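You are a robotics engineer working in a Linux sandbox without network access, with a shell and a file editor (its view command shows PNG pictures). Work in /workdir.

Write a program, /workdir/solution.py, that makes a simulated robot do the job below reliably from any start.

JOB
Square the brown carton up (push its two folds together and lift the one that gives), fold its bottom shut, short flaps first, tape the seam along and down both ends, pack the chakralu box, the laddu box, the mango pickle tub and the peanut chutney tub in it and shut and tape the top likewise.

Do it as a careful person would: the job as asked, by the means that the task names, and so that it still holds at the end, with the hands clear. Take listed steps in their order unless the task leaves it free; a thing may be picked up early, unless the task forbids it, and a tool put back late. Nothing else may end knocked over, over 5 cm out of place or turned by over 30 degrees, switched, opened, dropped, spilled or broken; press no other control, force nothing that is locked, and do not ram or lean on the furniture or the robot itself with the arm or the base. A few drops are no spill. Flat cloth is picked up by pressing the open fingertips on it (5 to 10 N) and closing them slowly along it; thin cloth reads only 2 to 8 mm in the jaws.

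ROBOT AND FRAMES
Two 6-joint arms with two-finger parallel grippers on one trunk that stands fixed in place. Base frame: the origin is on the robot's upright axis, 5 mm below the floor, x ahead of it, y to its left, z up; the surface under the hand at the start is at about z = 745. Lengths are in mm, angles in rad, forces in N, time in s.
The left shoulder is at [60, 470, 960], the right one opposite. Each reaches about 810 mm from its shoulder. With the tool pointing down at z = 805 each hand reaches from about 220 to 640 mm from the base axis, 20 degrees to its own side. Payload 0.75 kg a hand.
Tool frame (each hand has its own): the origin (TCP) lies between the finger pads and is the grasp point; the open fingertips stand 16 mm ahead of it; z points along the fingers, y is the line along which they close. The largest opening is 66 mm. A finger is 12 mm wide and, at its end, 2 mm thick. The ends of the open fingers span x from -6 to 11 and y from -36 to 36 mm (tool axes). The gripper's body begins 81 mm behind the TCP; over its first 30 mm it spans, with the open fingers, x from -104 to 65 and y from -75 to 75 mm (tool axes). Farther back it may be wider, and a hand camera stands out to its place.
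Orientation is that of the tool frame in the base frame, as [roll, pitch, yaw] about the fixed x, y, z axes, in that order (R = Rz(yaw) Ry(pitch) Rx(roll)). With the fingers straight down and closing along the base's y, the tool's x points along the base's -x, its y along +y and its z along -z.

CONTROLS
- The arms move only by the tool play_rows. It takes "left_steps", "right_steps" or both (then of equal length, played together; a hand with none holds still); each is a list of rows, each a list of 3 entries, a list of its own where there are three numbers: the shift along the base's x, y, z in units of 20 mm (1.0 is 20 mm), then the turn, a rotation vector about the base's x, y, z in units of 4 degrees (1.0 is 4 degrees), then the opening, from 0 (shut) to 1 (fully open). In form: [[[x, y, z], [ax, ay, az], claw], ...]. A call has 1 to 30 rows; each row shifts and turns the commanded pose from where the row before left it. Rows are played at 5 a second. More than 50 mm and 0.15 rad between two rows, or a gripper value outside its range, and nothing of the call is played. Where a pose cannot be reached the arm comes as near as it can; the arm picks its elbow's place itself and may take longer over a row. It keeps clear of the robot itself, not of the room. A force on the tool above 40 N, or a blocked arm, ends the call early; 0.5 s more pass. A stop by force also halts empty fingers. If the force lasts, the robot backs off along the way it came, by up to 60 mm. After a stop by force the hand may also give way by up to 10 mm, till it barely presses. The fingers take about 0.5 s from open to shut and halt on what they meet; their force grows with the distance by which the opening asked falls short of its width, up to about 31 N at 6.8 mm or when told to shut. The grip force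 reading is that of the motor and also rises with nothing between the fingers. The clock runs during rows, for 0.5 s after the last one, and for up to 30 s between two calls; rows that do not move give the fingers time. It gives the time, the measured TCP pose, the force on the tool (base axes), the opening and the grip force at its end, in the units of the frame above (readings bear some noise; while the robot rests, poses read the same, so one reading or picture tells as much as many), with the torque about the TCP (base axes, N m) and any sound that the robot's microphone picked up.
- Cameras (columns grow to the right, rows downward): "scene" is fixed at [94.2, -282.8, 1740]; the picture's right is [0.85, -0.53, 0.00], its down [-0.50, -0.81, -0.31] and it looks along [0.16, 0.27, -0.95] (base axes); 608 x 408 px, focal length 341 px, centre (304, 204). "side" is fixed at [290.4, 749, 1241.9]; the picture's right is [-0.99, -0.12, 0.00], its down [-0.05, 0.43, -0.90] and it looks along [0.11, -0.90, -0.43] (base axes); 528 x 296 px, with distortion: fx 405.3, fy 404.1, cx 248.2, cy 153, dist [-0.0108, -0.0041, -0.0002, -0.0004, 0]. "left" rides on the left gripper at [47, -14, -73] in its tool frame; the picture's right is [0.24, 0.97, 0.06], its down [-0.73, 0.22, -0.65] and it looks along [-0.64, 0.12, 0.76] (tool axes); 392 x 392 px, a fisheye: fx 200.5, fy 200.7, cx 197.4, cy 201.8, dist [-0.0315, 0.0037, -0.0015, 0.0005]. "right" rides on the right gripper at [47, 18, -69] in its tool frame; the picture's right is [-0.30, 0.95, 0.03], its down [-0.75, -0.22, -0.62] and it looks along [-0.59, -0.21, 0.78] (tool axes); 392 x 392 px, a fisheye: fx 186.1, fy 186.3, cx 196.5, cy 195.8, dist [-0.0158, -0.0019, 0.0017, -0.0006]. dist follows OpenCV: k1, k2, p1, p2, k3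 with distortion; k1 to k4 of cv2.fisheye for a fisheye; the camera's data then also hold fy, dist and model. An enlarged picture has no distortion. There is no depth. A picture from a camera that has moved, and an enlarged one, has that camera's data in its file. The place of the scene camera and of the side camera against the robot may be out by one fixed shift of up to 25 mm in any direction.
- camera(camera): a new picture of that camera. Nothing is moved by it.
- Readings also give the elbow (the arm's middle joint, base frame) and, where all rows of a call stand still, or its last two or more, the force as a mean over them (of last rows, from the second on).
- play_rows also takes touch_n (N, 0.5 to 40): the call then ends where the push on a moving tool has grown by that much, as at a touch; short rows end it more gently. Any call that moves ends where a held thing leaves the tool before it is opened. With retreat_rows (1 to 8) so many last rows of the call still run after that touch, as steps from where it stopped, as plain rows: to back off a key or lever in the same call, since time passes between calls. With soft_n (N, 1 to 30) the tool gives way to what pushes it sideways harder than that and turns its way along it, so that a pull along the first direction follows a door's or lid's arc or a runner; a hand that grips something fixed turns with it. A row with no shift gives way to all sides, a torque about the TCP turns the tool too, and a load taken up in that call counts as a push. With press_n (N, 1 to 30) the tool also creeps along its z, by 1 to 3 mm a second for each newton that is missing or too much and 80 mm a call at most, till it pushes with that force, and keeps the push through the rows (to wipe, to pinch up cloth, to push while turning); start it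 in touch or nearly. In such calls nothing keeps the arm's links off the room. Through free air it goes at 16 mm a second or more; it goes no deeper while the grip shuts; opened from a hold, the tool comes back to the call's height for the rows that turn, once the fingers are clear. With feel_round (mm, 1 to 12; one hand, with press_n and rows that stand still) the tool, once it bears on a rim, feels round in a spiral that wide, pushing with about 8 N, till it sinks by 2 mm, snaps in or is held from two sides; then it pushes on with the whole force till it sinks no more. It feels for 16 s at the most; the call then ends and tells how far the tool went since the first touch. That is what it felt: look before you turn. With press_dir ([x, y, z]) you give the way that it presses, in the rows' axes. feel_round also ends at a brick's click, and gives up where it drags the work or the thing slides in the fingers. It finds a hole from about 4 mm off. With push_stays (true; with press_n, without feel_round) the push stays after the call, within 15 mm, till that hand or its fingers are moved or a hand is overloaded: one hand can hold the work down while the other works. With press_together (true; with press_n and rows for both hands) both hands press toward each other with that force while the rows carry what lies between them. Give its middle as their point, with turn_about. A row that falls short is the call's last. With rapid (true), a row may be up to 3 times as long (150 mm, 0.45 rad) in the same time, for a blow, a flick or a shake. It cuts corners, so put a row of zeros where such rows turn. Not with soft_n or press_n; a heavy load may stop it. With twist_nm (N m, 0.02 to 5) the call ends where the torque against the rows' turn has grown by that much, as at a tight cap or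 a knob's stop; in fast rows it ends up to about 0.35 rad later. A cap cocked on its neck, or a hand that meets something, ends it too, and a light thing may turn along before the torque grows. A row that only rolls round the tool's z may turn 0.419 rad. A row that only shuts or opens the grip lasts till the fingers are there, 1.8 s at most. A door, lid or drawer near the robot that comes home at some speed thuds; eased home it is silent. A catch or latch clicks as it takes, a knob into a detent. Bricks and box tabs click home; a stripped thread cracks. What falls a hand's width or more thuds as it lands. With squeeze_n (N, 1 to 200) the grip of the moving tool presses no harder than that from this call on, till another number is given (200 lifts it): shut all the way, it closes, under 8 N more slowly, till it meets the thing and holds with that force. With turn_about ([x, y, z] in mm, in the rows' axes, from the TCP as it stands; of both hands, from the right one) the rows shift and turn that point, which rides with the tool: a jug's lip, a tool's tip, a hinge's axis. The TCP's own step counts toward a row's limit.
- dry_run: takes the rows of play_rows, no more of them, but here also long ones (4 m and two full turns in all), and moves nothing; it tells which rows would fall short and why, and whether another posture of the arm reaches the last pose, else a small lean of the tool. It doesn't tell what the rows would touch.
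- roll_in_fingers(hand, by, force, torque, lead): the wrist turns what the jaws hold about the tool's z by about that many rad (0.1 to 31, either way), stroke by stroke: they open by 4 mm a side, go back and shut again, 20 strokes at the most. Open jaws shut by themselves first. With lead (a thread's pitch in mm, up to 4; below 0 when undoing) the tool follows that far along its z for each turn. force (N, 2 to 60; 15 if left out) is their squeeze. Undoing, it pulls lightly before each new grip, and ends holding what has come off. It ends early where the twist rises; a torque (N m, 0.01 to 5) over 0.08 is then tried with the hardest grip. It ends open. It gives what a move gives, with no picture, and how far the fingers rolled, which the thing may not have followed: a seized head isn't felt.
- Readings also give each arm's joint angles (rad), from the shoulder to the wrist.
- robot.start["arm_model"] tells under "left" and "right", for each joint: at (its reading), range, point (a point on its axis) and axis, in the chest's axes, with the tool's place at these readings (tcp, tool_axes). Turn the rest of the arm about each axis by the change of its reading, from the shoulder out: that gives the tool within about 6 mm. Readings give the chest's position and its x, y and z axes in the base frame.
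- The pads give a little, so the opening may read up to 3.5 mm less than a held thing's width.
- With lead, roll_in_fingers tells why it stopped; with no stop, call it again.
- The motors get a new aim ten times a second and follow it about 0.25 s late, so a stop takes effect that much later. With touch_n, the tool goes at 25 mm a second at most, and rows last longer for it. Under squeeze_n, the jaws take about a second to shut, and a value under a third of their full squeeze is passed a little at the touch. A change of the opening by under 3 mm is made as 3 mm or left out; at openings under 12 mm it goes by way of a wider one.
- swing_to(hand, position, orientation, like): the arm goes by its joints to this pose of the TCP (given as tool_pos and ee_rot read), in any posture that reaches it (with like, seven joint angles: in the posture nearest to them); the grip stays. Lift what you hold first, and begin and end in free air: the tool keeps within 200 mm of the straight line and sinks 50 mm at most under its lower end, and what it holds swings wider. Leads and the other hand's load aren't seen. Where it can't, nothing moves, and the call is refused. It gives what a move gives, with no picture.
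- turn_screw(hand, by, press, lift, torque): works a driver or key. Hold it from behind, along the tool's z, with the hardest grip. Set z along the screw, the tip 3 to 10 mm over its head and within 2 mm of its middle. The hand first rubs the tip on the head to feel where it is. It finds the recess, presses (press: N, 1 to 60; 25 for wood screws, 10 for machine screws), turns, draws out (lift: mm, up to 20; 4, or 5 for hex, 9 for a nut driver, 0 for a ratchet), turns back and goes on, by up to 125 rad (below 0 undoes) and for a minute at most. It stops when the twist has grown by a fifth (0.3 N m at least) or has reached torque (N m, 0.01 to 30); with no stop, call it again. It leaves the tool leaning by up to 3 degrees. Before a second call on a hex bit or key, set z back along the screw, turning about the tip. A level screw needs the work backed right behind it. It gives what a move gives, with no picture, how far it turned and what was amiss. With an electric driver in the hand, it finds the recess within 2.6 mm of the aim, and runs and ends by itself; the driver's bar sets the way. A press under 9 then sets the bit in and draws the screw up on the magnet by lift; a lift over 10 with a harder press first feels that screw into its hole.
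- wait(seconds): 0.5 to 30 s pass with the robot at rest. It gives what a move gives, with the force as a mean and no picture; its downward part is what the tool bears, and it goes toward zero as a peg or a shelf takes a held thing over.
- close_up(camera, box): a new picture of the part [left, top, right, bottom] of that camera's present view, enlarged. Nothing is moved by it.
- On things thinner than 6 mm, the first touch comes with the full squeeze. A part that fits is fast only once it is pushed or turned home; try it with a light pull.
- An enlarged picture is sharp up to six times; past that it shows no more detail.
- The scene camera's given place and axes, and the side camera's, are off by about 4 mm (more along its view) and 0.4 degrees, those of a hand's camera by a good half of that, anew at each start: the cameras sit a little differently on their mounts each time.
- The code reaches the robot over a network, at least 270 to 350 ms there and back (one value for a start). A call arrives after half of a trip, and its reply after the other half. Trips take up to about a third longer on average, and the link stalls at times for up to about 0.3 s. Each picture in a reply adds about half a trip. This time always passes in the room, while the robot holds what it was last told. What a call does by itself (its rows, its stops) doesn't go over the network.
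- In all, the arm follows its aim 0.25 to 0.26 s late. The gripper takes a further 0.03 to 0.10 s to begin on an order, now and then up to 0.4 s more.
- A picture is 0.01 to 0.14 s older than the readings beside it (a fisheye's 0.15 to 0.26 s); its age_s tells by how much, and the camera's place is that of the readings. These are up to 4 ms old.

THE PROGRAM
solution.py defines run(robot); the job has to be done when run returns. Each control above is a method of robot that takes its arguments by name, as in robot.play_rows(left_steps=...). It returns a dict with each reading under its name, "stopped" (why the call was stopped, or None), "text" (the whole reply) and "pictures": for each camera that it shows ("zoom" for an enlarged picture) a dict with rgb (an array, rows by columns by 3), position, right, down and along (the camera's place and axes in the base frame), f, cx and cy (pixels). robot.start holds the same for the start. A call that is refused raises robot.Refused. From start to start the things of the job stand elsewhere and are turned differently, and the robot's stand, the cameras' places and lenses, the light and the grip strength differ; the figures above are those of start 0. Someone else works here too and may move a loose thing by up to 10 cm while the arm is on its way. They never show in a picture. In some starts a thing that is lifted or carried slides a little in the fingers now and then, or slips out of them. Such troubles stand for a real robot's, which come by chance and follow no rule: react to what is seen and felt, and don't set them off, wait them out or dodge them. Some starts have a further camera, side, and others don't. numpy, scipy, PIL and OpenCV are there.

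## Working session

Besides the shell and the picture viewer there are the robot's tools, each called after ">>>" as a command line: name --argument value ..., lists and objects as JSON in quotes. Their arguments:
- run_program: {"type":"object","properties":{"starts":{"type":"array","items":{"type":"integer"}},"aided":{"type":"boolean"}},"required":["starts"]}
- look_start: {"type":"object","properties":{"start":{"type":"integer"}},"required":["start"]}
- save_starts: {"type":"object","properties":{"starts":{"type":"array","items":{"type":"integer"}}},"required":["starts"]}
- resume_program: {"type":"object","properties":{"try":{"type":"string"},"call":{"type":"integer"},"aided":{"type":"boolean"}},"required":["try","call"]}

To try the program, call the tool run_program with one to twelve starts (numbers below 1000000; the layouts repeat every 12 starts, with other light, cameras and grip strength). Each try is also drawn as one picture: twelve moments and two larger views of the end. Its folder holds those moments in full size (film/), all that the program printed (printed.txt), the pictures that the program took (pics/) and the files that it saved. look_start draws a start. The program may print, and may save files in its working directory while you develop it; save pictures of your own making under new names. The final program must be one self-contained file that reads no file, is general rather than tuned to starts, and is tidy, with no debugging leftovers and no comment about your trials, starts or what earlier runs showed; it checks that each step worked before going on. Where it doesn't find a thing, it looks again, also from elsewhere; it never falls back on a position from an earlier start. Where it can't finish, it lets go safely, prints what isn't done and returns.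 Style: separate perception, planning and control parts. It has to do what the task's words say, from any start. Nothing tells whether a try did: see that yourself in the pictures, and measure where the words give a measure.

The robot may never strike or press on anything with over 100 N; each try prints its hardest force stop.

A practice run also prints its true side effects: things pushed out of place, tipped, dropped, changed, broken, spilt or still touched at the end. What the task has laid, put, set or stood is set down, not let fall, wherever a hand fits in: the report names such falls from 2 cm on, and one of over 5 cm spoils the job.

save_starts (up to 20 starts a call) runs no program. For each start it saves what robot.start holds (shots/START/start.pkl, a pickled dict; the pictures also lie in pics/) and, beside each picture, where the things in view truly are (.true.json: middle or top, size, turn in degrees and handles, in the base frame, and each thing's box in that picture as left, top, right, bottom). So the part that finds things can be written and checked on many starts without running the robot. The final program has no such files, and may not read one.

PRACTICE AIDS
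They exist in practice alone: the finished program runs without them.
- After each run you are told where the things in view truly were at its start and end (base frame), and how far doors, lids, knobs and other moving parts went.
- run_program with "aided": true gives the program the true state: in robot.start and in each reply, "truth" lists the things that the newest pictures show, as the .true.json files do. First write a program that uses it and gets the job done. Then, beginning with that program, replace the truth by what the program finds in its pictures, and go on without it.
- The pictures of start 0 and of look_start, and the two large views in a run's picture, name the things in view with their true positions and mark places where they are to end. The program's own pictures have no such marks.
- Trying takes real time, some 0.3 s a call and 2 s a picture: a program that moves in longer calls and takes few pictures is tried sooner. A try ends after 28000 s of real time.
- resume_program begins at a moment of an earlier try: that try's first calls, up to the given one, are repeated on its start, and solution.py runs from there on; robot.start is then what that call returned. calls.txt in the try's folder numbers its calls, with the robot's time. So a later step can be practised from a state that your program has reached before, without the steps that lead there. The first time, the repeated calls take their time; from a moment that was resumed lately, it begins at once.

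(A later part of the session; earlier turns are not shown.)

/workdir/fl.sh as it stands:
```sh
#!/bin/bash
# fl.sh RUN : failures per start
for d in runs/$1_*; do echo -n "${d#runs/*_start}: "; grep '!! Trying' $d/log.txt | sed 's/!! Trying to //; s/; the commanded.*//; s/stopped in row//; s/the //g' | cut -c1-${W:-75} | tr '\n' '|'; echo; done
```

>>> run_program --starts '[60,61,62,63,64,65,66,67,68,69,70,71]' --aided true

```text
start 60: the program ran to its end; ended at 2165 s after 789 calls; force stops 0; side effects: none; picture: runs/097_start60/film.png
truly, at the start (base frame, mm): brown carton middle [362.0, -12.0, 747.0], turned -93.0 degrees; chakralu box middle [543.0, 200.0, 763.0], turned 178.0 degrees; brown carton inside top [317.0, -10.0, 824.0], turned -93.0 degrees; laddu box middle [318.0, 220.0, 762.0], turned -150.0 degrees; mango pickle tub middle [238.0, -368.0, 765.0], turned -81.0 degrees; peanut chutney tub middle [361.0, -332.0, 765.0], turned -88.0 degrees; brown carton left wall middle [363.0, 23.0, 753.0], turned to 2.0 degrees (shut 90.0, open 0.0); brown carton left bottom flap middle [279.0, 27.0, 753.0], turned to 0.0 degrees (shut 90.0, open 0.0); brown carton back wall middle [355.0, -162.0, 756.0], turned to 178.0 degrees (shut 90.0, open 0.0); brown carton left top flap middle [448.0, 19.0, 753.0], turned to 0.0 degrees (shut 90.0, open 0.0); brown carton front bottom flap middle [273.0, -8.0, 747.0], turned to 0.0 degrees (shut 90.0, open 0.0); brown carton back bottom flap middle [266.0, -157.0, 756.0], turned to 0.0 degrees (shut 90.0, open 0.0); brown carton front top flap middle [451.0, -16.0, 747.0], turned to 0.0 degrees (shut 90.0, open 0.0); brown carton back top flap middle [443.0, -166.0, 756.0], turned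 to 0.0 degrees (shut 90.0, open 0.0)
truly, at the end (base frame, mm): brown carton middle [473.0, -131.0, 797.0], turned -52.0 degrees; chakralu box middle [485.0, -215.0, 770.0], turned -141.0 degrees; brown carton inside top [413.0, -178.0, 753.0], turned -52.0 degrees; laddu box middle [400.0, -108.0, 769.0], turned 41.0 degrees; mango pickle tub middle [443.0, -157.0, 768.0], turned 165.0 degrees; peanut chutney tub middle [384.0, -204.0, 768.0], turned 99.0 degrees; red tape gun middle [428.0, -517.0, 774.0], turned -39.0 degrees; brown carton back wall middle [352.0, -226.0, 797.0], turned to 90.0 degrees (shut 90.0, open 0.0); brown carton back top flap middle [382.0, -202.0, 848.0], turned to 90.2 degrees (shut 90.0, open 0.0); brown carton right top flap middle [458.0, -236.0, 844.0], turned to 90.0 degrees (shut 90.0, open 0.0); brown carton right wall middle [481.0, -266.0, 797.0], turned to 90.0 degrees (shut 90.0, open 0.0)
truly, parts that move: brown carton left wall turns from 90 (shut) to 0 (open) degrees: 2 at the start, 2 to 135 on the way, 90 at the end; brown carton left bottom flap turns from 90 (shut) to 0 (open) degrees: 0 at the start, 0 to 124.3 on the way, 89.7 at the end; brown carton back wall turns from 90 (shut) to 0 (open) degrees: 178 at the start, 45 to 178 on the way, 90 at the end; brown carton left top flap turns from 90 (shut) to 0 (open) degrees: 0 at the start, -0.3 to 125 on the way, 90 at the end; brown carton front bottom flap turns from 90 (shut) to 0 (open) degrees: 0 at the start, -0.7 to 90.3 on the way, 90 at the end; brown carton back bottom flap turns from 90 (shut) to 0 (open) degrees: 0 at the start, 0 to 90.5 on the way, 90 at the end; brown carton front top flap turns from 90 (shut) to 0 (open) degrees: 0 at the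 start, -1.5 to 90.5 on the way, 90.3 at the end; brown carton back top flap turns from 90 (shut) to 0 (open) degrees: 0 at the start, -1.9 to 90.3 on the way, 90.2 at the end
The carton is packed and taped.

start 61: the program ran to its end; ended at 2201 s after 813 calls; force stops 0; side effects: none; picture: runs/097_start61/film.png
truly, at the start (base frame, mm): chakralu box middle [590.0, 280.0, 756.0], turned -1.0 degrees; brown carton inside top [370.0, 77.0, 815.0], turned -104.0 degrees; laddu box middle [387.0, 285.0, 755.0], turned 2.0 degrees; mango pickle tub middle [445.0, -371.0, 756.0], turned -57.0 degrees; peanut chutney tub middle [375.0, -293.0, 756.0], turned -87.0 degrees; brown carton left bottom flap middle [339.0, 121.0, 744.0], turned to 0.0 degrees (shut 90.0, open 0.0); brown carton front bottom flap middle [327.0, 87.0, 738.0], turned to 0.0 degrees (shut 90.0, open 0.0); brown carton left wall middle [422.0, 101.0, 744.0], turned to 2.0 degrees (shut 90.0, open 0.0); brown carton back wall middle [379.0, -79.0, 747.0], turned to 178.0 degrees (shut 90.0, open 0.0); brown carton right wall middle [370.0, -114.0, 740.0], turned to 2.0 degrees (shut 90.0, open 0.0); brown carton back bottom flap middle [292.0, -58.0, 747.0], turned to 0.0 degrees (shut 90.0, open 0.0); brown carton right bottom flap middle [288.0, -93.0, 740.0], turned to -0.0 degrees (shut 90.0, open 0.0); brown carton left top flap middle [505.0, 81.0, 744.0], turned to 0.0 degrees (shut 90.0, open 0.0); brown carton front top flap middle [500.0, 46.0, 738.0], turned to 0.0 degrees (shut 90.0, open 0.0); brown carton back top flap middle [465.0, -100.0, 747.0], turned to 0.0 degrees (shut 90.0, open 0.0); brown carton right top flap middle [453.0, -133.0, 740.0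], turned to -0.0 degrees (shut 90.0, open 0.0)
truly, at the end (base frame, mm): brown carton middle [474.0, -132.0, 788.0], turned -52.0 degrees; chakralu box middle [485.0, -221.0, 763.0], turned 38.0 degrees; brown carton inside top [414.0, -179.0, 744.0], turned -52.0 degrees; laddu box middle [398.0, -107.0, 762.0], turned 39.0 degrees; mango pickle tub middle [446.0, -154.0, 759.0], turned -51.0 degrees; peanut chutney tub middle [384.0, -200.0, 759.0], turned 100.0 degrees; brown carton back wall middle [353.0, -227.0, 788.0], turned to 89.9 degrees (shut 90.0, open 0.0); brown carton back top flap middle [383.0, -203.0, 839.0], turned to 90.2 degrees (shut 90.0, open 0.0); brown carton right top flap middle [460.0, -237.0, 835.0], turned to 90.0 degrees (shut 90.0, open 0.0)
truly, parts that move: brown carton left bottom flap turns from 90 (shut) to 0 (open) degrees: 0 at the start, 0 to 125.6 on the way, 89.7 at the end; brown carton front bottom flap turns from 90 (shut) to 0 (open) degrees: 0 at the start, -0.3 to 90.3 on the way, 90 at the end; brown carton left wall turns from 90 (shut) to 0 (open) degrees: 2 at the start, 2 to 135 on the way, 90.1 at the end; brown carton back wall turns from 90 (shut) to 0 (open) degrees: 178 at the start, 45 to 178 on the way, 89.9 at the end; brown carton right wall turns from 90 (shut) to 0 (open) degrees: 2 at the start, 2 to 135 on the way, 90.1 at the end; brown carton back bottom flap turns from 90 (shut) to 0 (open) degrees: 0 at the start, 0 to 90.6 on the way, 90 at the end; brown carton right bottom flap turns from 90 (shut) to 0 (open) degrees: -0 at the start, -0 to 127.8 on the way, 89.7 at the end; brown carton left top flap turns from 90 (shut) to 0 (open) degrees: 0 at the start, 0 to 123.7 on the way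, 90 at the end
The carton is packed and taped.

start 62: the program ran to its end; ended at 2086 s after 769 calls; force stops 0; side effects: none; picture: runs/097_start62/film.png
truly, at the start (base frame, mm): chakralu box middle [386.0, 256.0, 759.0], turned -31.0 degrees; brown carton inside top [393.0, 54.0, 819.0], turned -82.0 degrees; laddu box middle [482.0, 213.0, 758.0], turned 0.0 degrees; mango pickle tub middle [313.0, -324.0, 760.0], turned -91.0 degrees; peanut chutney tub middle [239.0, -401.0, 760.0], turned -112.0 degrees; brown carton left bottom flap middle [348.0, 83.0, 749.0], turned to 0.0 degrees (shut 90.0, open 0.0); brown carton right bottom flap middle [380.0, -135.0, 745.0], turned to -0.0 degrees (shut 90.0, open 0.0); brown carton front bottom flap middle [349.0, 48.0, 743.0], turned to 0.0 degrees (shut 90.0, open 0.0); brown carton left wall middle [432.0, 95.0, 749.0], turned to 2.0 degrees (shut 90.0, open 0.0); brown carton back bottom flap middle [371.0, -101.0, 752.0], turned to 0.0 degrees (shut 90.0, open 0.0); brown carton right wall middle [464.0, -123.0, 745.0], turned to 2.0 degrees (shut 90.0, open 0.0); brown carton back wall middle [459.0, -88.0, 752.0], turned to 178.0 degrees (shut 90.0, open 0.0); brown carton left top flap middle [516.0, 108.0, 749.0], turned to 0.0 degrees (shut 90.0, open 0.0); brown carton right top flap middle [548.0, -110.0, 745.0], turned to -0.0 degrees (shut 90.0, open 0.0); brown carton front top flap middle [525.0, 73.0, 743.0], turned to 0.0 degrees (shut 90.0, open 0.0); brown carton back top flap middle [547.0, -75.0, 752.0], turned to 0.0 degrees (shut 90.0, open 0.0)
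truly, at the end (base frame, mm): brown carton middle [474.0, -133.0, 793.0], turned -52.0 degrees; chakralu box middle [484.0, -216.0, 766.0], turned 38.0 degrees; brown carton inside top [414.0, -180.0, 749.0], turned -52.0 degrees; laddu box middle [404.0, -109.0, 765.0], turned -141.0 degrees; mango pickle tub middle [445.0, -155.0, 764.0], turned -115.0 degrees; peanut chutney tub middle [387.0, -201.0, 764.0], turned -46.0 degrees; red tape gun middle [423.0, -450.0, 770.0], turned 74.0 degrees; brown carton back wall middle [353.0, -227.0, 793.0], turned to 89.9 degrees (shut 90.0, open 0.0); brown carton back top flap middle [383.0, -203.0, 844.0], turned to 90.2 degrees (shut 90.0, open 0.0); brown carton right top flap middle [459.0, -238.0, 840.0], turned to 90.0 degrees (shut 90.0, open 0.0)
truly, parts that move: brown carton left bottom flap turns from 90 (shut) to 0 (open) degrees: 0 at the start, 0 to 128.8 on the way, 89.7 at the end; brown carton right bottom flap turns from 90 (shut) to 0 (open) degrees: -0 at the start, -0 to 129.8 on the way, 89.7 at the end; brown carton front bottom flap turns from 90 (shut) to 0 (open) degrees: 0 at the start, -1.1 to 90.3 on the way, 90 at the end; brown carton left wall turns from 90 (shut) to 0 (open) degrees: 2 at the start, 2 to 135 on the way, 90.1 at the end; brown carton back bottom flap turns from 90 (shut) to 0 (open) degrees: 0 at the start, 0 to 90.6 on the way, 90 at the end; brown carton right wall turns from 90 (shut) to 0 (open) degrees: 2 at the start, 2 to 135 on the way, 90.1 at the end; brown carton back wall turns from 90 (shut) to 0 (open) degrees: 178 at the start, 45 to 178 on the way, 89.9 at the end; brown carton left top flap turns from 90 (shut) to 0 (open) degrees: 0 at the start, 0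 to 124.4 on the way, 90 at the end
The carton is packed and taped.

start 63: the program ran to its end; ended at 2278 s after 841 calls; force stops 0; side effects: none; picture: runs/097_start63/film.png
truly, at the start (base frame, mm): chakralu box middle [324.0, 263.0, 754.0], turned -19.0 degrees; brown carton inside top [361.0, -72.0, 815.0], turned -111.0 degrees; laddu box middle [302.0, -395.0, 753.0], turned -170.0 degrees; mango pickle tub middle [227.0, -347.0, 755.0], turned -100.0 degrees; peanut chutney tub middle [530.0, 184.0, 755.0], turned -77.0 degrees; brown carton back top flap middle [432.0, -260.0, 747.0], turned to 0.0 degrees (shut 90.0, open 0.0); brown carton right top flap middle [416.0, -291.0, 741.0], turned to -0.0 degrees (shut 90.0, open 0.0); brown carton back wall middle [349.0, -228.0, 747.0], turned to 178.0 degrees (shut 90.0, open 0.0); brown carton right wall middle [336.0, -261.0, 741.0], turned to 2.0 degrees (shut 90.0, open 0.0); brown carton back bottom flap middle [266.0, -196.0, 747.0], turned to 0.0 degrees (shut 90.0, open 0.0); brown carton front top flap middle [486.0, -120.0, 738.0], turned to 0.0 degrees (shut 90.0, open 0.0); red tape gun middle [537.0, -444.0, 765.0], turned 44.0 degrees; brown carton left top flap middle [495.0, -86.0, 744.0], turned to 0.0 degrees (shut 90.0, open 0.0); brown carton left wall middle [415.0, -55.0, 744.0], turned to 2.0 degrees (shut 90.0, open 0.0); brown carton left bottom flap middle [336.0, -25.0, 744.0], turned to 0.0 degrees (shut 90.0, open 0.0); brown carton front bottom flap middle [320.0, -56.0, 738.0], turned to 0.0 degrees (shut 90.0, open 0.0)
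truly, at the end (base frame, mm): brown carton middle [469.0, -132.0, 789.0], turned -52.0 degrees; chakralu box middle [481.0, -215.0, 762.0], turned 38.0 degrees; brown carton inside top [409.0, -179.0, 744.0], turned -52.0 degrees; laddu box middle [392.0, -102.0, 761.0], turned -140.0 degrees; mango pickle tub middle [437.0, -155.0, 759.0], turned 148.0 degrees; peanut chutney tub middle [386.0, -203.0, 759.0], turned -102.0 degrees; brown carton back wall middle [348.0, -226.0, 789.0], turned to 90.0 degrees (shut 90.0, open 0.0); brown carton back top flap middle [378.0, -203.0, 839.0], turned to 90.2 degrees (shut 90.0, open 0.0); brown carton right top flap middle [454.0, -237.0, 835.0], turned to 90.0 degrees (shut 90.0, open 0.0)
truly, parts that move: brown carton back top flap turns from 90 (shut) to 0 (open) degrees: 0 at the start, -1.4 to 90.3 on the way, 90.2 at the end; brown carton right top flap turns from 90 (shut) to 0 (open) degrees: -0 at the start, -0.5 to 129.7 on the way, 90 at the end; brown carton back wall turns from 90 (shut) to 0 (open) degrees: 178 at the start, 45 to 178 on the way, 90 at the end; brown carton right wall turns from 90 (shut) to 0 (open) degrees: 2 at the start, 2 to 135 on the way, 90 at the end; brown carton back bottom flap turns from 90 (shut) to 0 (open) degrees: 0 at the start, 0 to 90.5 on the way, 90 at the end; brown carton front top flap turns from 90 (shut) to 0 (open) degrees: 0 at the start, -2.4 to 90.6 on the way, 90.3 at the end; brown carton left top flap turns from 90 (shut) to 0 (open) degrees: 0 at the start, -0.6 to 128.5 on the way, 90 at the end; brown carton left wall turns from 90 (shut) to 0 (open) degrees: 2 at the start, 2 to 135 on the way, 90 at the end
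The carton is packed and taped.

start 64: the program ran to its end; ended at 2658 s after 951 calls; force stops 0; side effects: none; picture: runs/097_start64/film.png
truly, at the start (base frame, mm): brown carton middle [389.0, 53.0, 740.0], turned -73.0 degrees; chakralu box middle [255.0, 243.0, 757.0], turned 15.0 degrees; brown carton inside top [346.0, 40.0, 817.0], turned -73.0 degrees; laddu box middle [404.0, 298.0, 756.0], turned -2.0 degrees; mango pickle tub middle [225.0, -286.0, 758.0], turned -56.0 degrees; peanut chutney tub middle [243.0, -365.0, 758.0], turned -86.0 degrees; brown carton back bottom flap middle [348.0, -116.0, 749.0], turned to 0.0 degrees (shut 90.0, open 0.0); brown carton left wall middle [379.0, 87.0, 747.0], turned to 2.0 degrees (shut 90.0, open 0.0); brown carton left top flap middle [460.0, 112.0, 747.0], turned to 0.0 degrees (shut 90.0, open 0.0); brown carton left bottom flap middle [297.0, 62.0, 747.0], turned to 0.0 degrees (shut 90.0, open 0.0); brown carton back wall middle [433.0, -90.0, 749.0], turned to 178.0 degrees (shut 90.0, open 0.0); brown carton front top flap middle [474.0, 79.0, 740.0], turned to 0.0 degrees (shut 90.0, open 0.0); brown carton front bottom flap middle [304.0, 27.0, 740.0], turned to 0.0 degrees (shut 90.0, open 0.0); brown carton back top flap middle [518.0, -64.0, 749.0], turned to 0.0 degrees (shut 90.0, open 0.0); red tape gun middle [542.0, -364.0, 767.0], turned -30.0 degrees; carton leaflet middle [726.0, 27.0, 871.0], turned -88.0 degrees
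truly, at the end (base frame, mm): brown carton middle [492.0, -72.0, 791.0], turned -58.0 degrees; chakralu box middle [492.0, -161.0, 765.0], turned -149.0 degrees; brown carton inside top [427.0, -113.0, 746.0], turned -58.0 degrees; laddu box middle [421.0, -42.0, 764.0], turned -146.0 degrees; mango pickle tub middle [459.0, -94.0, 761.0], turned -176.0 degrees; peanut chutney tub middle [398.0, -130.0, 761.0], turned -26.0 degrees
truly, parts that move: brown carton back bottom flap turns from 90 (shut) to 0 (open) degrees: 0 at the start, 0 to 90.5 on the way, 90 at the end; brown carton left wall turns from 90 (shut) to 0 (open) degrees: 2 at the start, 2 to 135 on the way, 90 at the end; brown carton left top flap turns from 90 (shut) to 0 (open) degrees: 0 at the start, 0 to 123.6 on the way, 90 at the end; brown carton left bottom flap turns from 90 (shut) to 0 (open) degrees: 0 at the start, 0 to 124.2 on the way, 89.7 at the end; brown carton back wall turns from 90 (shut) to 0 (open) degrees: 178 at the start, 45 to 178 on the way, 90 at the end; brown carton front top flap turns from 90 (shut) to 0 (open) degrees: 0 at the start, -0.3 to 90.5 on the way, 90.3 at the end; brown carton front bottom flap turns from 90 (shut) to 0 (open) degrees: 0 at the start, -0.2 to 90.3 on the way, 90 at the end; brown carton back top flap turns from 90 (shut) to 0 (open) degrees: 0 at the start, -0.1 to 90.3 on the way, 90.2 at the end
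The carton is packed and taped.

start 65: the program ran to its end; ended at 2626 s after 996 calls; force stops 0; side effects: none; picture: runs/097_start65/film.png
truly, at the start (base frame, mm): brown carton middle [466.0, 83.0, 740.0], turned -80.0 degrees; chakralu box middle [428.0, 282.0, 758.0], turned -16.0 degrees; brown carton inside top [422.0, 76.0, 817.0], turned -80.0 degrees; laddu box middle [561.0, 305.0, 757.0], turned 19.0 degrees; mango pickle tub middle [372.0, -268.0, 757.0], turned -38.0 degrees; peanut chutney tub middle [465.0, -295.0, 757.0], turned -96.0 degrees; brown carton back bottom flap middle [404.0, -79.0, 749.0], turned to 0.0 degrees (shut 90.0, open 0.0); brown carton right bottom flap middle [413.0, -113.0, 742.0], turned to -0.0 degrees (shut 90.0, open 0.0); brown carton back wall middle [491.0, -65.0, 749.0], turned to 178.0 degrees (shut 90.0, open 0.0); brown carton right wall middle [497.0, -100.0, 742.0], turned to 2.0 degrees (shut 90.0, open 0.0); brown carton left wall middle [461.0, 118.0, 746.0], turned to 2.0 degrees (shut 90.0, open 0.0); brown carton left top flap middle [544.0, 132.0, 746.0], turned to 0.0 degrees (shut 90.0, open 0.0); brown carton left bottom flap middle [377.0, 104.0, 746.0], turned to 0.0 degrees (shut 90.0, open 0.0); brown carton front top flap middle [554.0, 98.0, 740.0], turned to 0.0 degrees (shut 90.0, open 0.0); brown carton right top flap middle [581.0, -85.0, 742.0], turned to -0.0 degrees (shut 90.0, open 0.0); brown carton back top flap middle [579.0, -50.0, 749.0], turned to 0.0 degrees (shut 90.0, open 0.0)
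truly, at the end (base frame, mm): brown carton middle [484.0, -74.0, 790.0], turned -58.0 degrees; chakralu box middle [484.0, -162.0, 765.0], turned 34.0 degrees; brown carton inside top [419.0, -115.0, 746.0], turned -58.0 degrees; laddu box middle [411.0, -41.0, 764.0], turned 31.0 degrees; mango pickle tub middle [452.0, -94.0, 761.0], turned -39.0 degrees; peanut chutney tub middle [387.0, -134.0, 761.0], turned 83.0 degrees
truly, parts that move: brown carton back bottom flap turns from 90 (shut) to 0 (open) degrees: 0 at the start, 0 to 90.6 on the way, 90 at the end; brown carton right bottom flap turns from 90 (shut) to 0 (open) degrees: -0 at the start, -0 to 131.1 on the way, 89.7 at the end; brown carton back wall turns from 90 (shut) to 0 (open) degrees: 178 at the start, 45 to 178 on the way, 90.1 at the end; brown carton right wall turns from 90 (shut) to 0 (open) degrees: 2 at the start, 2 to 135 on the way, 89.9 at the end; brown carton left wall turns from 90 (shut) to 0 (open) degrees: 2 at the start, 2 to 135 on the way, 89.9 at the end; brown carton left top flap turns from 90 (shut) to 0 (open) degrees: 0 at the start, -0.3 to 127.5 on the way, 90 at the end; brown carton left bottom flap turns from 90 (shut) to 0 (open) degrees: 0 at the start, 0 to 129.5 on the way, 89.7 at the end; brown carton front top flap turns from 90 (shut) to 0 (open) degrees: 0 at the start, -2.2 to 90.6 on the way, 90.3 at the end
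The carton is packed and taped.

start 66: the program ran to its end; ended at 1064 s after 768 calls; force stops 0; side effects: none; picture: runs/097_start66/film.png
truly, at the start (base frame, mm): brown carton middle [452.0, 68.0, 746.0], turned -113.0 degrees; chakralu box middle [492.0, 277.0, 765.0], turned -174.0 degrees; brown carton inside top [411.0, 85.0, 823.0], turned -113.0 degrees; laddu box middle [307.0, 266.0, 763.0], turned -167.0 degrees; mango pickle tub middle [349.0, -254.0, 764.0], turned -78.0 degrees; peanut chutney tub middle [306.0, -375.0, 764.0], turned -58.0 degrees; brown carton left bottom flap middle [388.0, 133.0, 752.0], turned to 0.0 degrees (shut 90.0, open 0.0); brown carton front bottom flap middle [371.0, 103.0, 746.0], turned to 0.0 degrees (shut 90.0, open 0.0); brown carton right bottom flap middle [302.0, -69.0, 749.0], turned to -0.0 degrees (shut 90.0, open 0.0); brown carton back bottom flap middle [312.0, -35.0, 755.0], turned to 0.0 degrees (shut 90.0, open 0.0); brown carton left wall middle [466.0, 100.0, 752.0], turned to 2.0 degrees (shut 90.0, open 0.0); brown carton back wall middle [394.0, -70.0, 755.0], turned to 178.0 degrees (shut 90.0, open 0.0); brown carton back top flap middle [476.0, -105.0, 755.0], turned to 0.0 degrees (shut 90.0, open 0.0); brown carton left top flap middle [544.0, 67.0, 752.0], turned to 0.0 degrees (shut 90.0, open 0.0); brown carton front top flap middle [534.0, 34.0, 746.0], turned to 0.0 degrees (shut 90.0, open 0.0)
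truly, at the end (base frame, mm): brown carton middle [452.0, 68.0, 746.0], turned -113.0 degrees; chakralu box middle [538.0, 356.0, 765.0], turned -173.0 degrees; brown carton inside top [411.0, 85.0, 823.0], turned -113.0 degrees; laddu box middle [307.0, 266.0, 763.0], turned -167.0 degrees; mango pickle tub middle [349.0, -254.0, 764.0], turned -78.0 degrees; peanut chutney tub middle [306.0, -375.0, 764.0], turned -58.0 degrees
truly, parts that move: brown carton left bottom flap turns from 90 (shut) to 0 (open) degrees: 0 at the start, 0 to 0 on the way, 0 at the end; brown carton front bottom flap turns from 90 (shut) to 0 (open) degrees: 0 at the start, 0 to 0 on the way, 0 at the end; brown carton right bottom flap turns from 90 (shut) to 0 (open) degrees: -0 at the start, -0 to -0 on the way, -0 at the end; brown carton back bottom flap turns from 90 (shut) to 0 (open) degrees: 0 at the start, 0 to 0 on the way, 0 at the end; brown carton left wall turns from 90 (shut) to 0 (open) degrees: 2 at the start, 2 to 2 on the way, 2 at the end; brown carton back wall turns from 90 (shut) to 0 (open) degrees: 178 at the start, 178 to 178 on the way, 178 at the end; brown carton back top flap turns from 90 (shut) to 0 (open) degrees: 0 at the start, 0 to 0 on the way, 0 at the end; brown carton left top flap turns from 90 (shut) to 0 (open) degrees: 0 at the start, 0 to 0 on the way, 0 at the end
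Not done: square the carton up; fold the bott

start 67: the program ran to its end; ended at 2218 s after 794 calls; force stops 0; side effects: none; picture: runs/097_start67/film.png
truly, at the start (base frame, mm): brown carton middle [339.0, 80.0, 740.0], turned -84.0 degrees; chakralu box middle [352.0, 273.0, 757.0], turned 14.0 degrees; brown carton inside top [295.0, 76.0, 817.0], turned -84.0 degrees; laddu box middle [308.0, -376.0, 756.0], turned 166.0 degrees; mango pickle tub middle [484.0, 275.0, 758.0], turned -62.0 degrees; peanut chutney tub middle [468.0, -323.0, 758.0], turned -86.0 degrees; brown carton left top flap middle [420.0, 124.0, 747.0], turned to 0.0 degrees (shut 90.0, open 0.0); brown carton left wall middle [336.0, 115.0, 747.0], turned to 2.0 degrees (shut 90.0, open 0.0); brown carton front top flap middle [428.0, 89.0, 740.0], turned to 0.0 degrees (shut 90.0, open 0.0); brown carton back wall middle [354.0, -69.0, 749.0], turned to 178.0 degrees (shut 90.0, open 0.0); brown carton left bottom flap middle [251.0, 107.0, 747.0], turned to 0.0 degrees (shut 90.0, open 0.0); brown carton back bottom flap middle [266.0, -78.0, 749.0], turned to 0.0 degrees (shut 90.0, open 0.0); brown carton back top flap middle [443.0, -60.0, 749.0], turned to 0.0 degrees (shut 90.0, open 0.0); brown carton front bottom flap middle [251.0, 71.0, 740.0], turned to 0.0 degrees (shut 90.0, open 0.0); red tape gun middle [405.0, -450.0, 767.0], turned 35.0 degrees; carton leaflet middle [745.0, -44.0, 871.0], turned -84.0 degrees
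truly, at the end (base frame, mm): brown carton middle [468.0, -131.0, 791.0], turned -52.0 degrees; chakralu box middle [480.0, -218.0, 764.0], turned -142.0 degrees; brown carton inside top [408.0, -179.0, 746.0], turned -52.0 degrees; laddu box middle [393.0, -102.0, 763.0], turned -142.0 degrees; mango pickle tub middle [442.0, -163.0, 762.0], turned 154.0 degrees; peanut chutney tub middle [381.0, -194.0, 762.0], turned -110.0 degrees; red tape gun middle [409.0, -447.0, 767.0], turned 34.0 degrees; brown carton back wall middle [348.0, -226.0, 791.0], turned to 90.1 degrees (shut 90.0, open 0.0); brown carton back top flap middle [378.0, -203.0, 841.0], turned to 90.2 degrees (shut 90.0, open 0.0); brown carton right top flap middle [453.0, -237.0, 838.0], turned to 90.0 degrees (shut 90.0, open 0.0)
truly, parts that move: brown carton left top flap turns from 90 (shut) to 0 (open) degrees: 0 at the start, 0 to 122.7 on the way, 90 at the end; brown carton left wall turns from 90 (shut) to 0 (open) degrees: 2 at the start, 2 to 135 on the way, 89.9 at the end; brown carton front top flap turns from 90 (shut) to 0 (open) degrees: 0 at the start, -1 to 90.5 on the way, 90.3 at the end; brown carton back wall turns from 90 (shut) to 0 (open) degrees: 178 at the start, 45 to 178 on the way, 90.1 at the end; brown carton left bottom flap turns from 90 (shut) to 0 (open) degrees: 0 at the start, 0 to 125.5 on the way, 89.7 at the end; brown carton back bottom flap turns from 90 (shut) to 0 (open) degrees: 0 at the start, 0 to 90.6 on the way, 90 at the end; brown carton back top flap turns from 90 (shut) to 0 (open) degrees: 0 at the start, -0.8 to 90.3 on the way, 90.2 at the end; brown carton front bottom flap turns from 90 (shut) to 0 (open) degrees: 0 at the start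, -1.2 to 90.3 on the way, 90 at the end
The carton is packed and taped.

start 68: the program ran to its end; ended at 2186 s after 788 calls; force stops 0; side effects: none; picture: runs/097_start68/film.png
truly, at the start (base frame, mm): chakralu box middle [411.0, 296.0, 750.0], turned -8.0 degrees; brown carton inside top [355.0, 38.0, 809.0], turned -87.0 degrees; laddu box middle [503.0, 370.0, 749.0], turned -25.0 degrees; mango pickle tub middle [329.0, -280.0, 750.0], turned -72.0 degrees; peanut chutney tub middle [448.0, -258.0, 750.0], turned -67.0 degrees; brown carton back bottom flap middle [317.0, -114.0, 742.0], turned to 0.0 degrees (shut 90.0, open 0.0); brown carton left wall middle [397.0, 75.0, 739.0], turned to 2.0 degrees (shut 90.0, open 0.0); brown carton back wall middle [406.0, -109.0, 742.0], turned to 178.0 degrees (shut 90.0, open 0.0); brown carton left bottom flap middle [313.0, 71.0, 739.0], turned to 0.0 degrees (shut 90.0, open 0.0); brown carton right wall middle [408.0, -145.0, 735.0], turned to 2.0 degrees (shut 90.0, open 0.0); brown carton left top flap middle [482.0, 79.0, 739.0], turned to 0.0 degrees (shut 90.0, open 0.0); brown carton front bottom flap middle [310.0, 36.0, 733.0], turned to 0.0 degrees (shut 90.0, open 0.0); brown carton front top flap middle [488.0, 45.0, 733.0], turned to 0.0 degrees (shut 90.0, open 0.0); brown carton back top flap middle [495.0, -105.0, 742.0], turned to 0.0 degrees (shut 90.0, open 0.0); brown carton right top flap middle [493.0, -140.0, 735.0], turned to -0.0 degrees (shut 90.0, open 0.0)
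truly, at the end (base frame, mm): brown carton middle [482.0, -74.0, 783.0], turned -58.0 degrees; chakralu box middle [482.0, -160.0, 757.0], turned 32.0 degrees; brown carton inside top [417.0, -115.0, 739.0], turned -58.0 degrees; laddu box middle [411.0, -41.0, 756.0], turned 32.0 degrees; mango pickle tub middle [448.0, -93.0, 753.0], turned -103.0 degrees; peanut chutney tub middle [388.0, -132.0, 753.0], turned 113.0 degrees
truly, parts that move: brown carton back bottom flap turns from 90 (shut) to 0 (open) degrees: 0 at the start, 0 to 90.7 on the way, 90 at the end; brown carton left wall turns from 90 (shut) to 0 (open) degrees: 2 at the start, 2 to 135 on the way, 90 at the end; brown carton back wall turns from 90 (shut) to 0 (open) degrees: 178 at the start, 45 to 178 on the way, 90 at the end; brown carton left bottom flap turns from 90 (shut) to 0 (open) degrees: 0 at the start, 0 to 123.3 on the way, 89.7 at the end; brown carton right wall turns from 90 (shut) to 0 (open) degrees: 2 at the start, 2 to 135 on the way, 90 at the end; brown carton left top flap turns from 90 (shut) to 0 (open) degrees: 0 at the start, -0.4 to 124.5 on the way, 90 at the end; brown carton front bottom flap turns from 90 (shut) to 0 (open) degrees: 0 at the start, -1 to 90.3 on the way, 90 at the end; brown carton front top flap turns from 90 (shut) to 0 (open) degrees: 0 at the start, -1.6 to 90.6 on the way, 90.3 at the end
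The carton is packed and taped.

start 69: the program ran to its end; ended at 2290 s after 830 calls; force stops 0; side effects: none; picture: runs/097_start69/film.png
truly, at the start (base frame, mm): brown carton middle [337.0, 58.0, 737.0], turned -89.0 degrees; chakralu box middle [312.0, 257.0, 755.0], turned 34.0 degrees; brown carton inside top [293.0, 57.0, 813.0], turned -89.0 degrees; laddu box middle [430.0, 250.0, 754.0], turned 27.0 degrees; mango pickle tub middle [353.0, -395.0, 754.0], turned -113.0 degrees; peanut chutney tub middle [242.0, -296.0, 754.0], turned -69.0 degrees; brown carton left wall middle [336.0, 93.0, 743.0], turned to 2.0 degrees (shut 90.0, open 0.0); brown carton left bottom flap middle [252.0, 91.0, 743.0], turned to 0.0 degrees (shut 90.0, open 0.0); brown carton left top flap middle [421.0, 95.0, 743.0], turned to 0.0 degrees (shut 90.0, open 0.0); brown carton front bottom flap middle [248.0, 56.0, 737.0], turned to 0.0 degrees (shut 90.0, open 0.0); brown carton front top flap middle [426.0, 60.0, 737.0], turned to 0.0 degrees (shut 90.0, open 0.0); brown carton back wall middle [341.0, -92.0, 746.0], turned to 178.0 degrees (shut 90.0, open 0.0); brown carton back bottom flap middle [252.0, -94.0, 746.0], turned to 0.0 degrees (shut 90.0, open 0.0); brown carton back top flap middle [430.0, -90.0, 746.0], turned to 0.0 degrees (shut 90.0, open 0.0); carton leaflet middle [732.0, -4.0, 867.0], turned -89.0 degrees
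truly, at the end (base frame, mm): brown carton middle [477.0, -78.0, 787.0], turned -59.0 degrees; chakralu box middle [476.0, -164.0, 762.0], turned 31.0 degrees; brown carton inside top [412.0, -118.0, 743.0], turned -59.0 degrees; laddu box middle [400.0, -37.0, 761.0], turned -148.0 degrees; mango pickle tub middle [444.0, -92.0, 757.0], turned -113.0 degrees; peanut chutney tub middle [381.0, -133.0, 757.0], turned 21.0 degrees
truly, parts that move: brown carton left wall turns from 90 (shut) to 0 (open) degrees: 2 at the start, 2 to 135 on the way, 89.9 at the end; brown carton left bottom flap turns from 90 (shut) to 0 (open) degrees: 0 at the start, 0 to 122.3 on the way, 89.7 at the end; brown carton left top flap turns from 90 (shut) to 0 (open) degrees: 0 at the start, -1.5 to 123 on the way, 90 at the end; brown carton front bottom flap turns from 90 (shut) to 0 (open) degrees: 0 at the start, -0.7 to 90.3 on the way, 90 at the end; brown carton front top flap turns from 90 (shut) to 0 (open) degrees: 0 at the start, -0.9 to 90.6 on the way, 90.3 at the end; brown carton back wall turns from 90 (shut) to 0 (open) degrees: 178 at the start, 45 to 178 on the way, 90.1 at the end; brown carton back bottom flap turns from 90 (shut) to 0 (open) degrees: 0 at the start, 0 to 90.6 on the way, 90 at the end; brown carton back top flap turns from 90 (shut) to 0 (open) degrees: 0 at the start, -1 to 90.3 on the way, 90.2 at the end
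The carton is packed and taped.

start 70: the program ran to its end; ended at 2331 s after 855 calls; force stops 0; side effects: none; picture: runs/097_start70/film.png
truly, at the start (base frame, mm): brown carton middle [431.0, -4.0, 739.0], turned -82.0 degrees; chakralu box middle [413.0, 253.0, 756.0], turned 13.0 degrees; brown carton inside top [387.0, -11.0, 816.0], turned -82.0 degrees; laddu box middle [531.0, 275.0, 755.0], turned 45.0 degrees; mango pickle tub middle [351.0, -387.0, 757.0], turned -74.0 degrees; peanut chutney tub middle [430.0, -307.0, 757.0], turned -84.0 degrees; brown carton back bottom flap middle [365.0, -165.0, 748.0], turned to 0.0 degrees (shut 90.0, open 0.0); brown carton left bottom flap middle [342.0, 18.0, 746.0], turned to 0.0 degrees (shut 90.0, open 0.0); brown carton back wall middle [453.0, -152.0, 748.0], turned to 178.0 degrees (shut 90.0, open 0.0); brown carton left wall middle [426.0, 31.0, 746.0], turned to 2.0 degrees (shut 90.0, open 0.0); brown carton front bottom flap middle [343.0, -17.0, 739.0], turned to 0.0 degrees (shut 90.0, open 0.0); brown carton left top flap middle [510.0, 43.0, 746.0], turned to 0.0 degrees (shut 90.0, open 0.0); brown carton back top flap middle [541.0, -139.0, 748.0], turned to 0.0 degrees (shut 90.0, open 0.0); brown carton front top flap middle [519.0, 9.0, 739.0], turned to 0.0 degrees (shut 90.0, open 0.0); red tape gun middle [654.0, -438.0, 766.0], turned 42.0 degrees
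truly, at the end (base frame, mm): brown carton middle [478.0, -131.0, 790.0], turned -52.0 degrees; chakralu box middle [487.0, -215.0, 763.0], turned -143.0 degrees; brown carton inside top [417.0, -178.0, 745.0], turned -52.0 degrees; laddu box middle [406.0, -105.0, 762.0], turned 39.0 degrees; mango pickle tub middle [447.0, -153.0, 760.0], turned -69.0 degrees; peanut chutney tub middle [386.0, -201.0, 760.0], turned 102.0 degrees; brown carton back wall middle [357.0, -225.0, 790.0], turned to 90.1 degrees (shut 90.0, open 0.0); brown carton back top flap middle [387.0, -202.0, 840.0], turned to 90.2 degrees (shut 90.0, open 0.0); brown carton right top flap middle [463.0, -236.0, 836.0], turned to 90.0 degrees (shut 90.0, open 0.0)
truly, parts that move: brown carton back bottom flap turns from 90 (shut) to 0 (open) degrees: 0 at the start, 0 to 90.6 on the way, 90 at the end; brown carton left bottom flap turns from 90 (shut) to 0 (open) degrees: 0 at the start, 0 to 130.7 on the way, 89.7 at the end; brown carton back wall turns from 90 (shut) to 0 (open) degrees: 178 at the start, 45 to 178 on the way, 90.1 at the end; brown carton left wall turns from 90 (shut) to 0 (open) degrees: 2 at the start, 2 to 135 on the way, 89.9 at the end; brown carton front bottom flap turns from 90 (shut) to 0 (open) degrees: 0 at the start, -1.2 to 90.3 on the way, 90 at the end; brown carton left top flap turns from 90 (shut) to 0 (open) degrees: 0 at the start, -0.8 to 127.6 on the way, 90 at the end; brown carton back top flap turns from 90 (shut) to 0 (open) degrees: 0 at the start, -1.3 to 90.4 on the way, 90.2 at the end; brown carton front top flap turns from 90 (shut) to 0 (open) degrees: 0 at the start, -1.2 to 90.8 on the way, 90.3 at the end
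The carton is packed and taped.

start 71: the program ran to its end; ended at 486 s after 256 calls; force stops 0; side effects: none; picture: runs/097_start71/film.png
truly, at the start (base frame, mm): brown carton middle [446.0, 51.0, 744.0], turned -79.0 degrees; chakralu box middle [569.0, 262.0, 762.0], turned -157.0 degrees; brown carton inside top [402.0, 43.0, 820.0], turned -79.0 degrees; laddu box middle [435.0, 315.0, 760.0], turned -155.0 degrees; mango pickle tub middle [531.0, -264.0, 761.0], turned -56.0 degrees; peanut chutney tub middle [350.0, -313.0, 761.0], turned -83.0 degrees; brown carton back bottom flap middle [386.0, -113.0, 753.0], turned to 0.0 degrees (shut 90.0, open 0.0); brown carton back wall middle [474.0, -96.0, 753.0], turned to 178.0 degrees (shut 90.0, open 0.0); brown carton back top flap middle [561.0, -80.0, 753.0], turned to 0.0 degrees (shut 90.0, open 0.0); brown carton front bottom flap middle [359.0, 35.0, 744.0], turned to 0.0 degrees (shut 90.0, open 0.0); brown carton left bottom flap middle [356.0, 70.0, 750.0], turned to 0.0 degrees (shut 90.0, open 0.0); brown carton left wall middle [440.0, 85.0, 750.0], turned to 2.0 degrees (shut 90.0, open 0.0); brown carton front top flap middle [533.0, 67.0, 744.0], turned to 0.0 degrees (shut 90.0, open 0.0); brown carton left top flap middle [523.0, 101.0, 750.0], turned to 0.0 degrees (shut 90.0, open 0.0); red tape gun middle [482.0, -432.0, 771.0], turned -3.0 degrees
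truly, at the end (base frame, mm): brown carton middle [435.0, 196.0, 744.0], turned -86.0 degrees; chakralu box middle [577.0, 333.0, 762.0], turned 153.0 degrees; brown carton inside top [391.0, 193.0, 820.0], turned -86.0 degrees; laddu box middle [436.0, 336.0, 760.0], turned -176.0 degrees; mango pickle tub middle [612.0, -309.0, 761.0], turned -56.0 degrees; peanut chutney tub middle [350.0, -313.0, 761.0], turned -83.0 degrees; brown carton left bottom flap middle [347.0, 249.0, 800.0], turned to 0.0 degrees (shut 90.0, open 0.0); red tape gun middle [482.0, -432.0, 771.0], turned -3.0 degrees; brown carton left wall middle [431.0, 255.0, 800.0], turned to 45.5 degrees (shut 90.0, open 0.0)
truly, parts that move: brown carton back bottom flap turns from 90 (shut) to 0 (open) degrees: 0 at the start, 0 to 0 on the way, 0 at the end; brown carton back wall turns from 90 (shut) to 0 (open) degrees: 178 at the start, 93.4 to 178 on the way, 134.5 at the end; brown carton back top flap turns from 90 (shut) to 0 (open) degrees: 0 at the start, 0 to 0 on the way, 0 at the end; brown carton front bottom flap turns from 90 (shut) to 0 (open) degrees: 0 at the start, 0 to 0 on the way, 0 at the end; brown carton left bottom flap turns from 90 (shut) to 0 (open) degrees: 0 at the start, 0 to 0 on the way, 0 at the end; brown carton left wall turns from 90 (shut) to 0 (open) degrees: 2 at the start, 2 to 86.6 on the way, 45.5 at the end; brown carton front top flap turns from 90 (shut) to 0 (open) degrees: 0 at the start, 0 to 0 on the way, 0 at the end; brown carton left top flap turns from 90 (shut) to 0 (open) degrees: 0 at the start, 0 to 1 on the way, 1 at the end
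Not done: fold the bottom's short flaps; fold
```

```bash
cd /workdir && cp -r s old/s_097 && ./fl.sh 097 | tail -60 && wc -l s/*
```

```text
60: 
61: 
62: 
63: 
64: #806 tape top: tape does not run all way.|
65: #461 tape bottom: tape does not run all way.|
66: #218 square carton up: way could not be cleared.|#296 square carton up: way could not be cleared.|#374 square carton up: way could not be cleared.|#452 square carton up: way could not be cleared.|#530 square carton up: way could not be cleared.|#608 square carton up: way could not be cleared.|#686 square carton up: way could not be cleared.|#764 square carton up: way could not be cleared.|
67: 
68: 
69: 
70: #355 tape bottom: no tape was heard to come off roll.|
71: #199 fold bottom's short flaps: right hand has no room or reach for claspin|#210 fold bottom's short flaps: right hand has no room or reach for claspin|#217 fold bottom's short flaps: right hand has no room or reach for claspin|#224 fold bottom's short flaps: right hand has no room or reach for claspin|#231 fold bottom's short flaps: right hand has no room or reach for claspin|#238 fold bottom's short flaps: right hand has no room or reach for claspin|#245 fold bottom's short flaps: right hand has no room or reach for claspin|#252 fold bottom's short flaps: right hand has no room or reach for claspin|
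   175 s/a_geo.py
   280 s/b_models.py
   195 s/c_vision.py
   115 s/d_eyes.py
   230 s/e_room.py
   208 s/f_strokes.py
   196 s/g_control.py
   598 s/h_job.py
   156 s/z_dev.py
  2153 total
```

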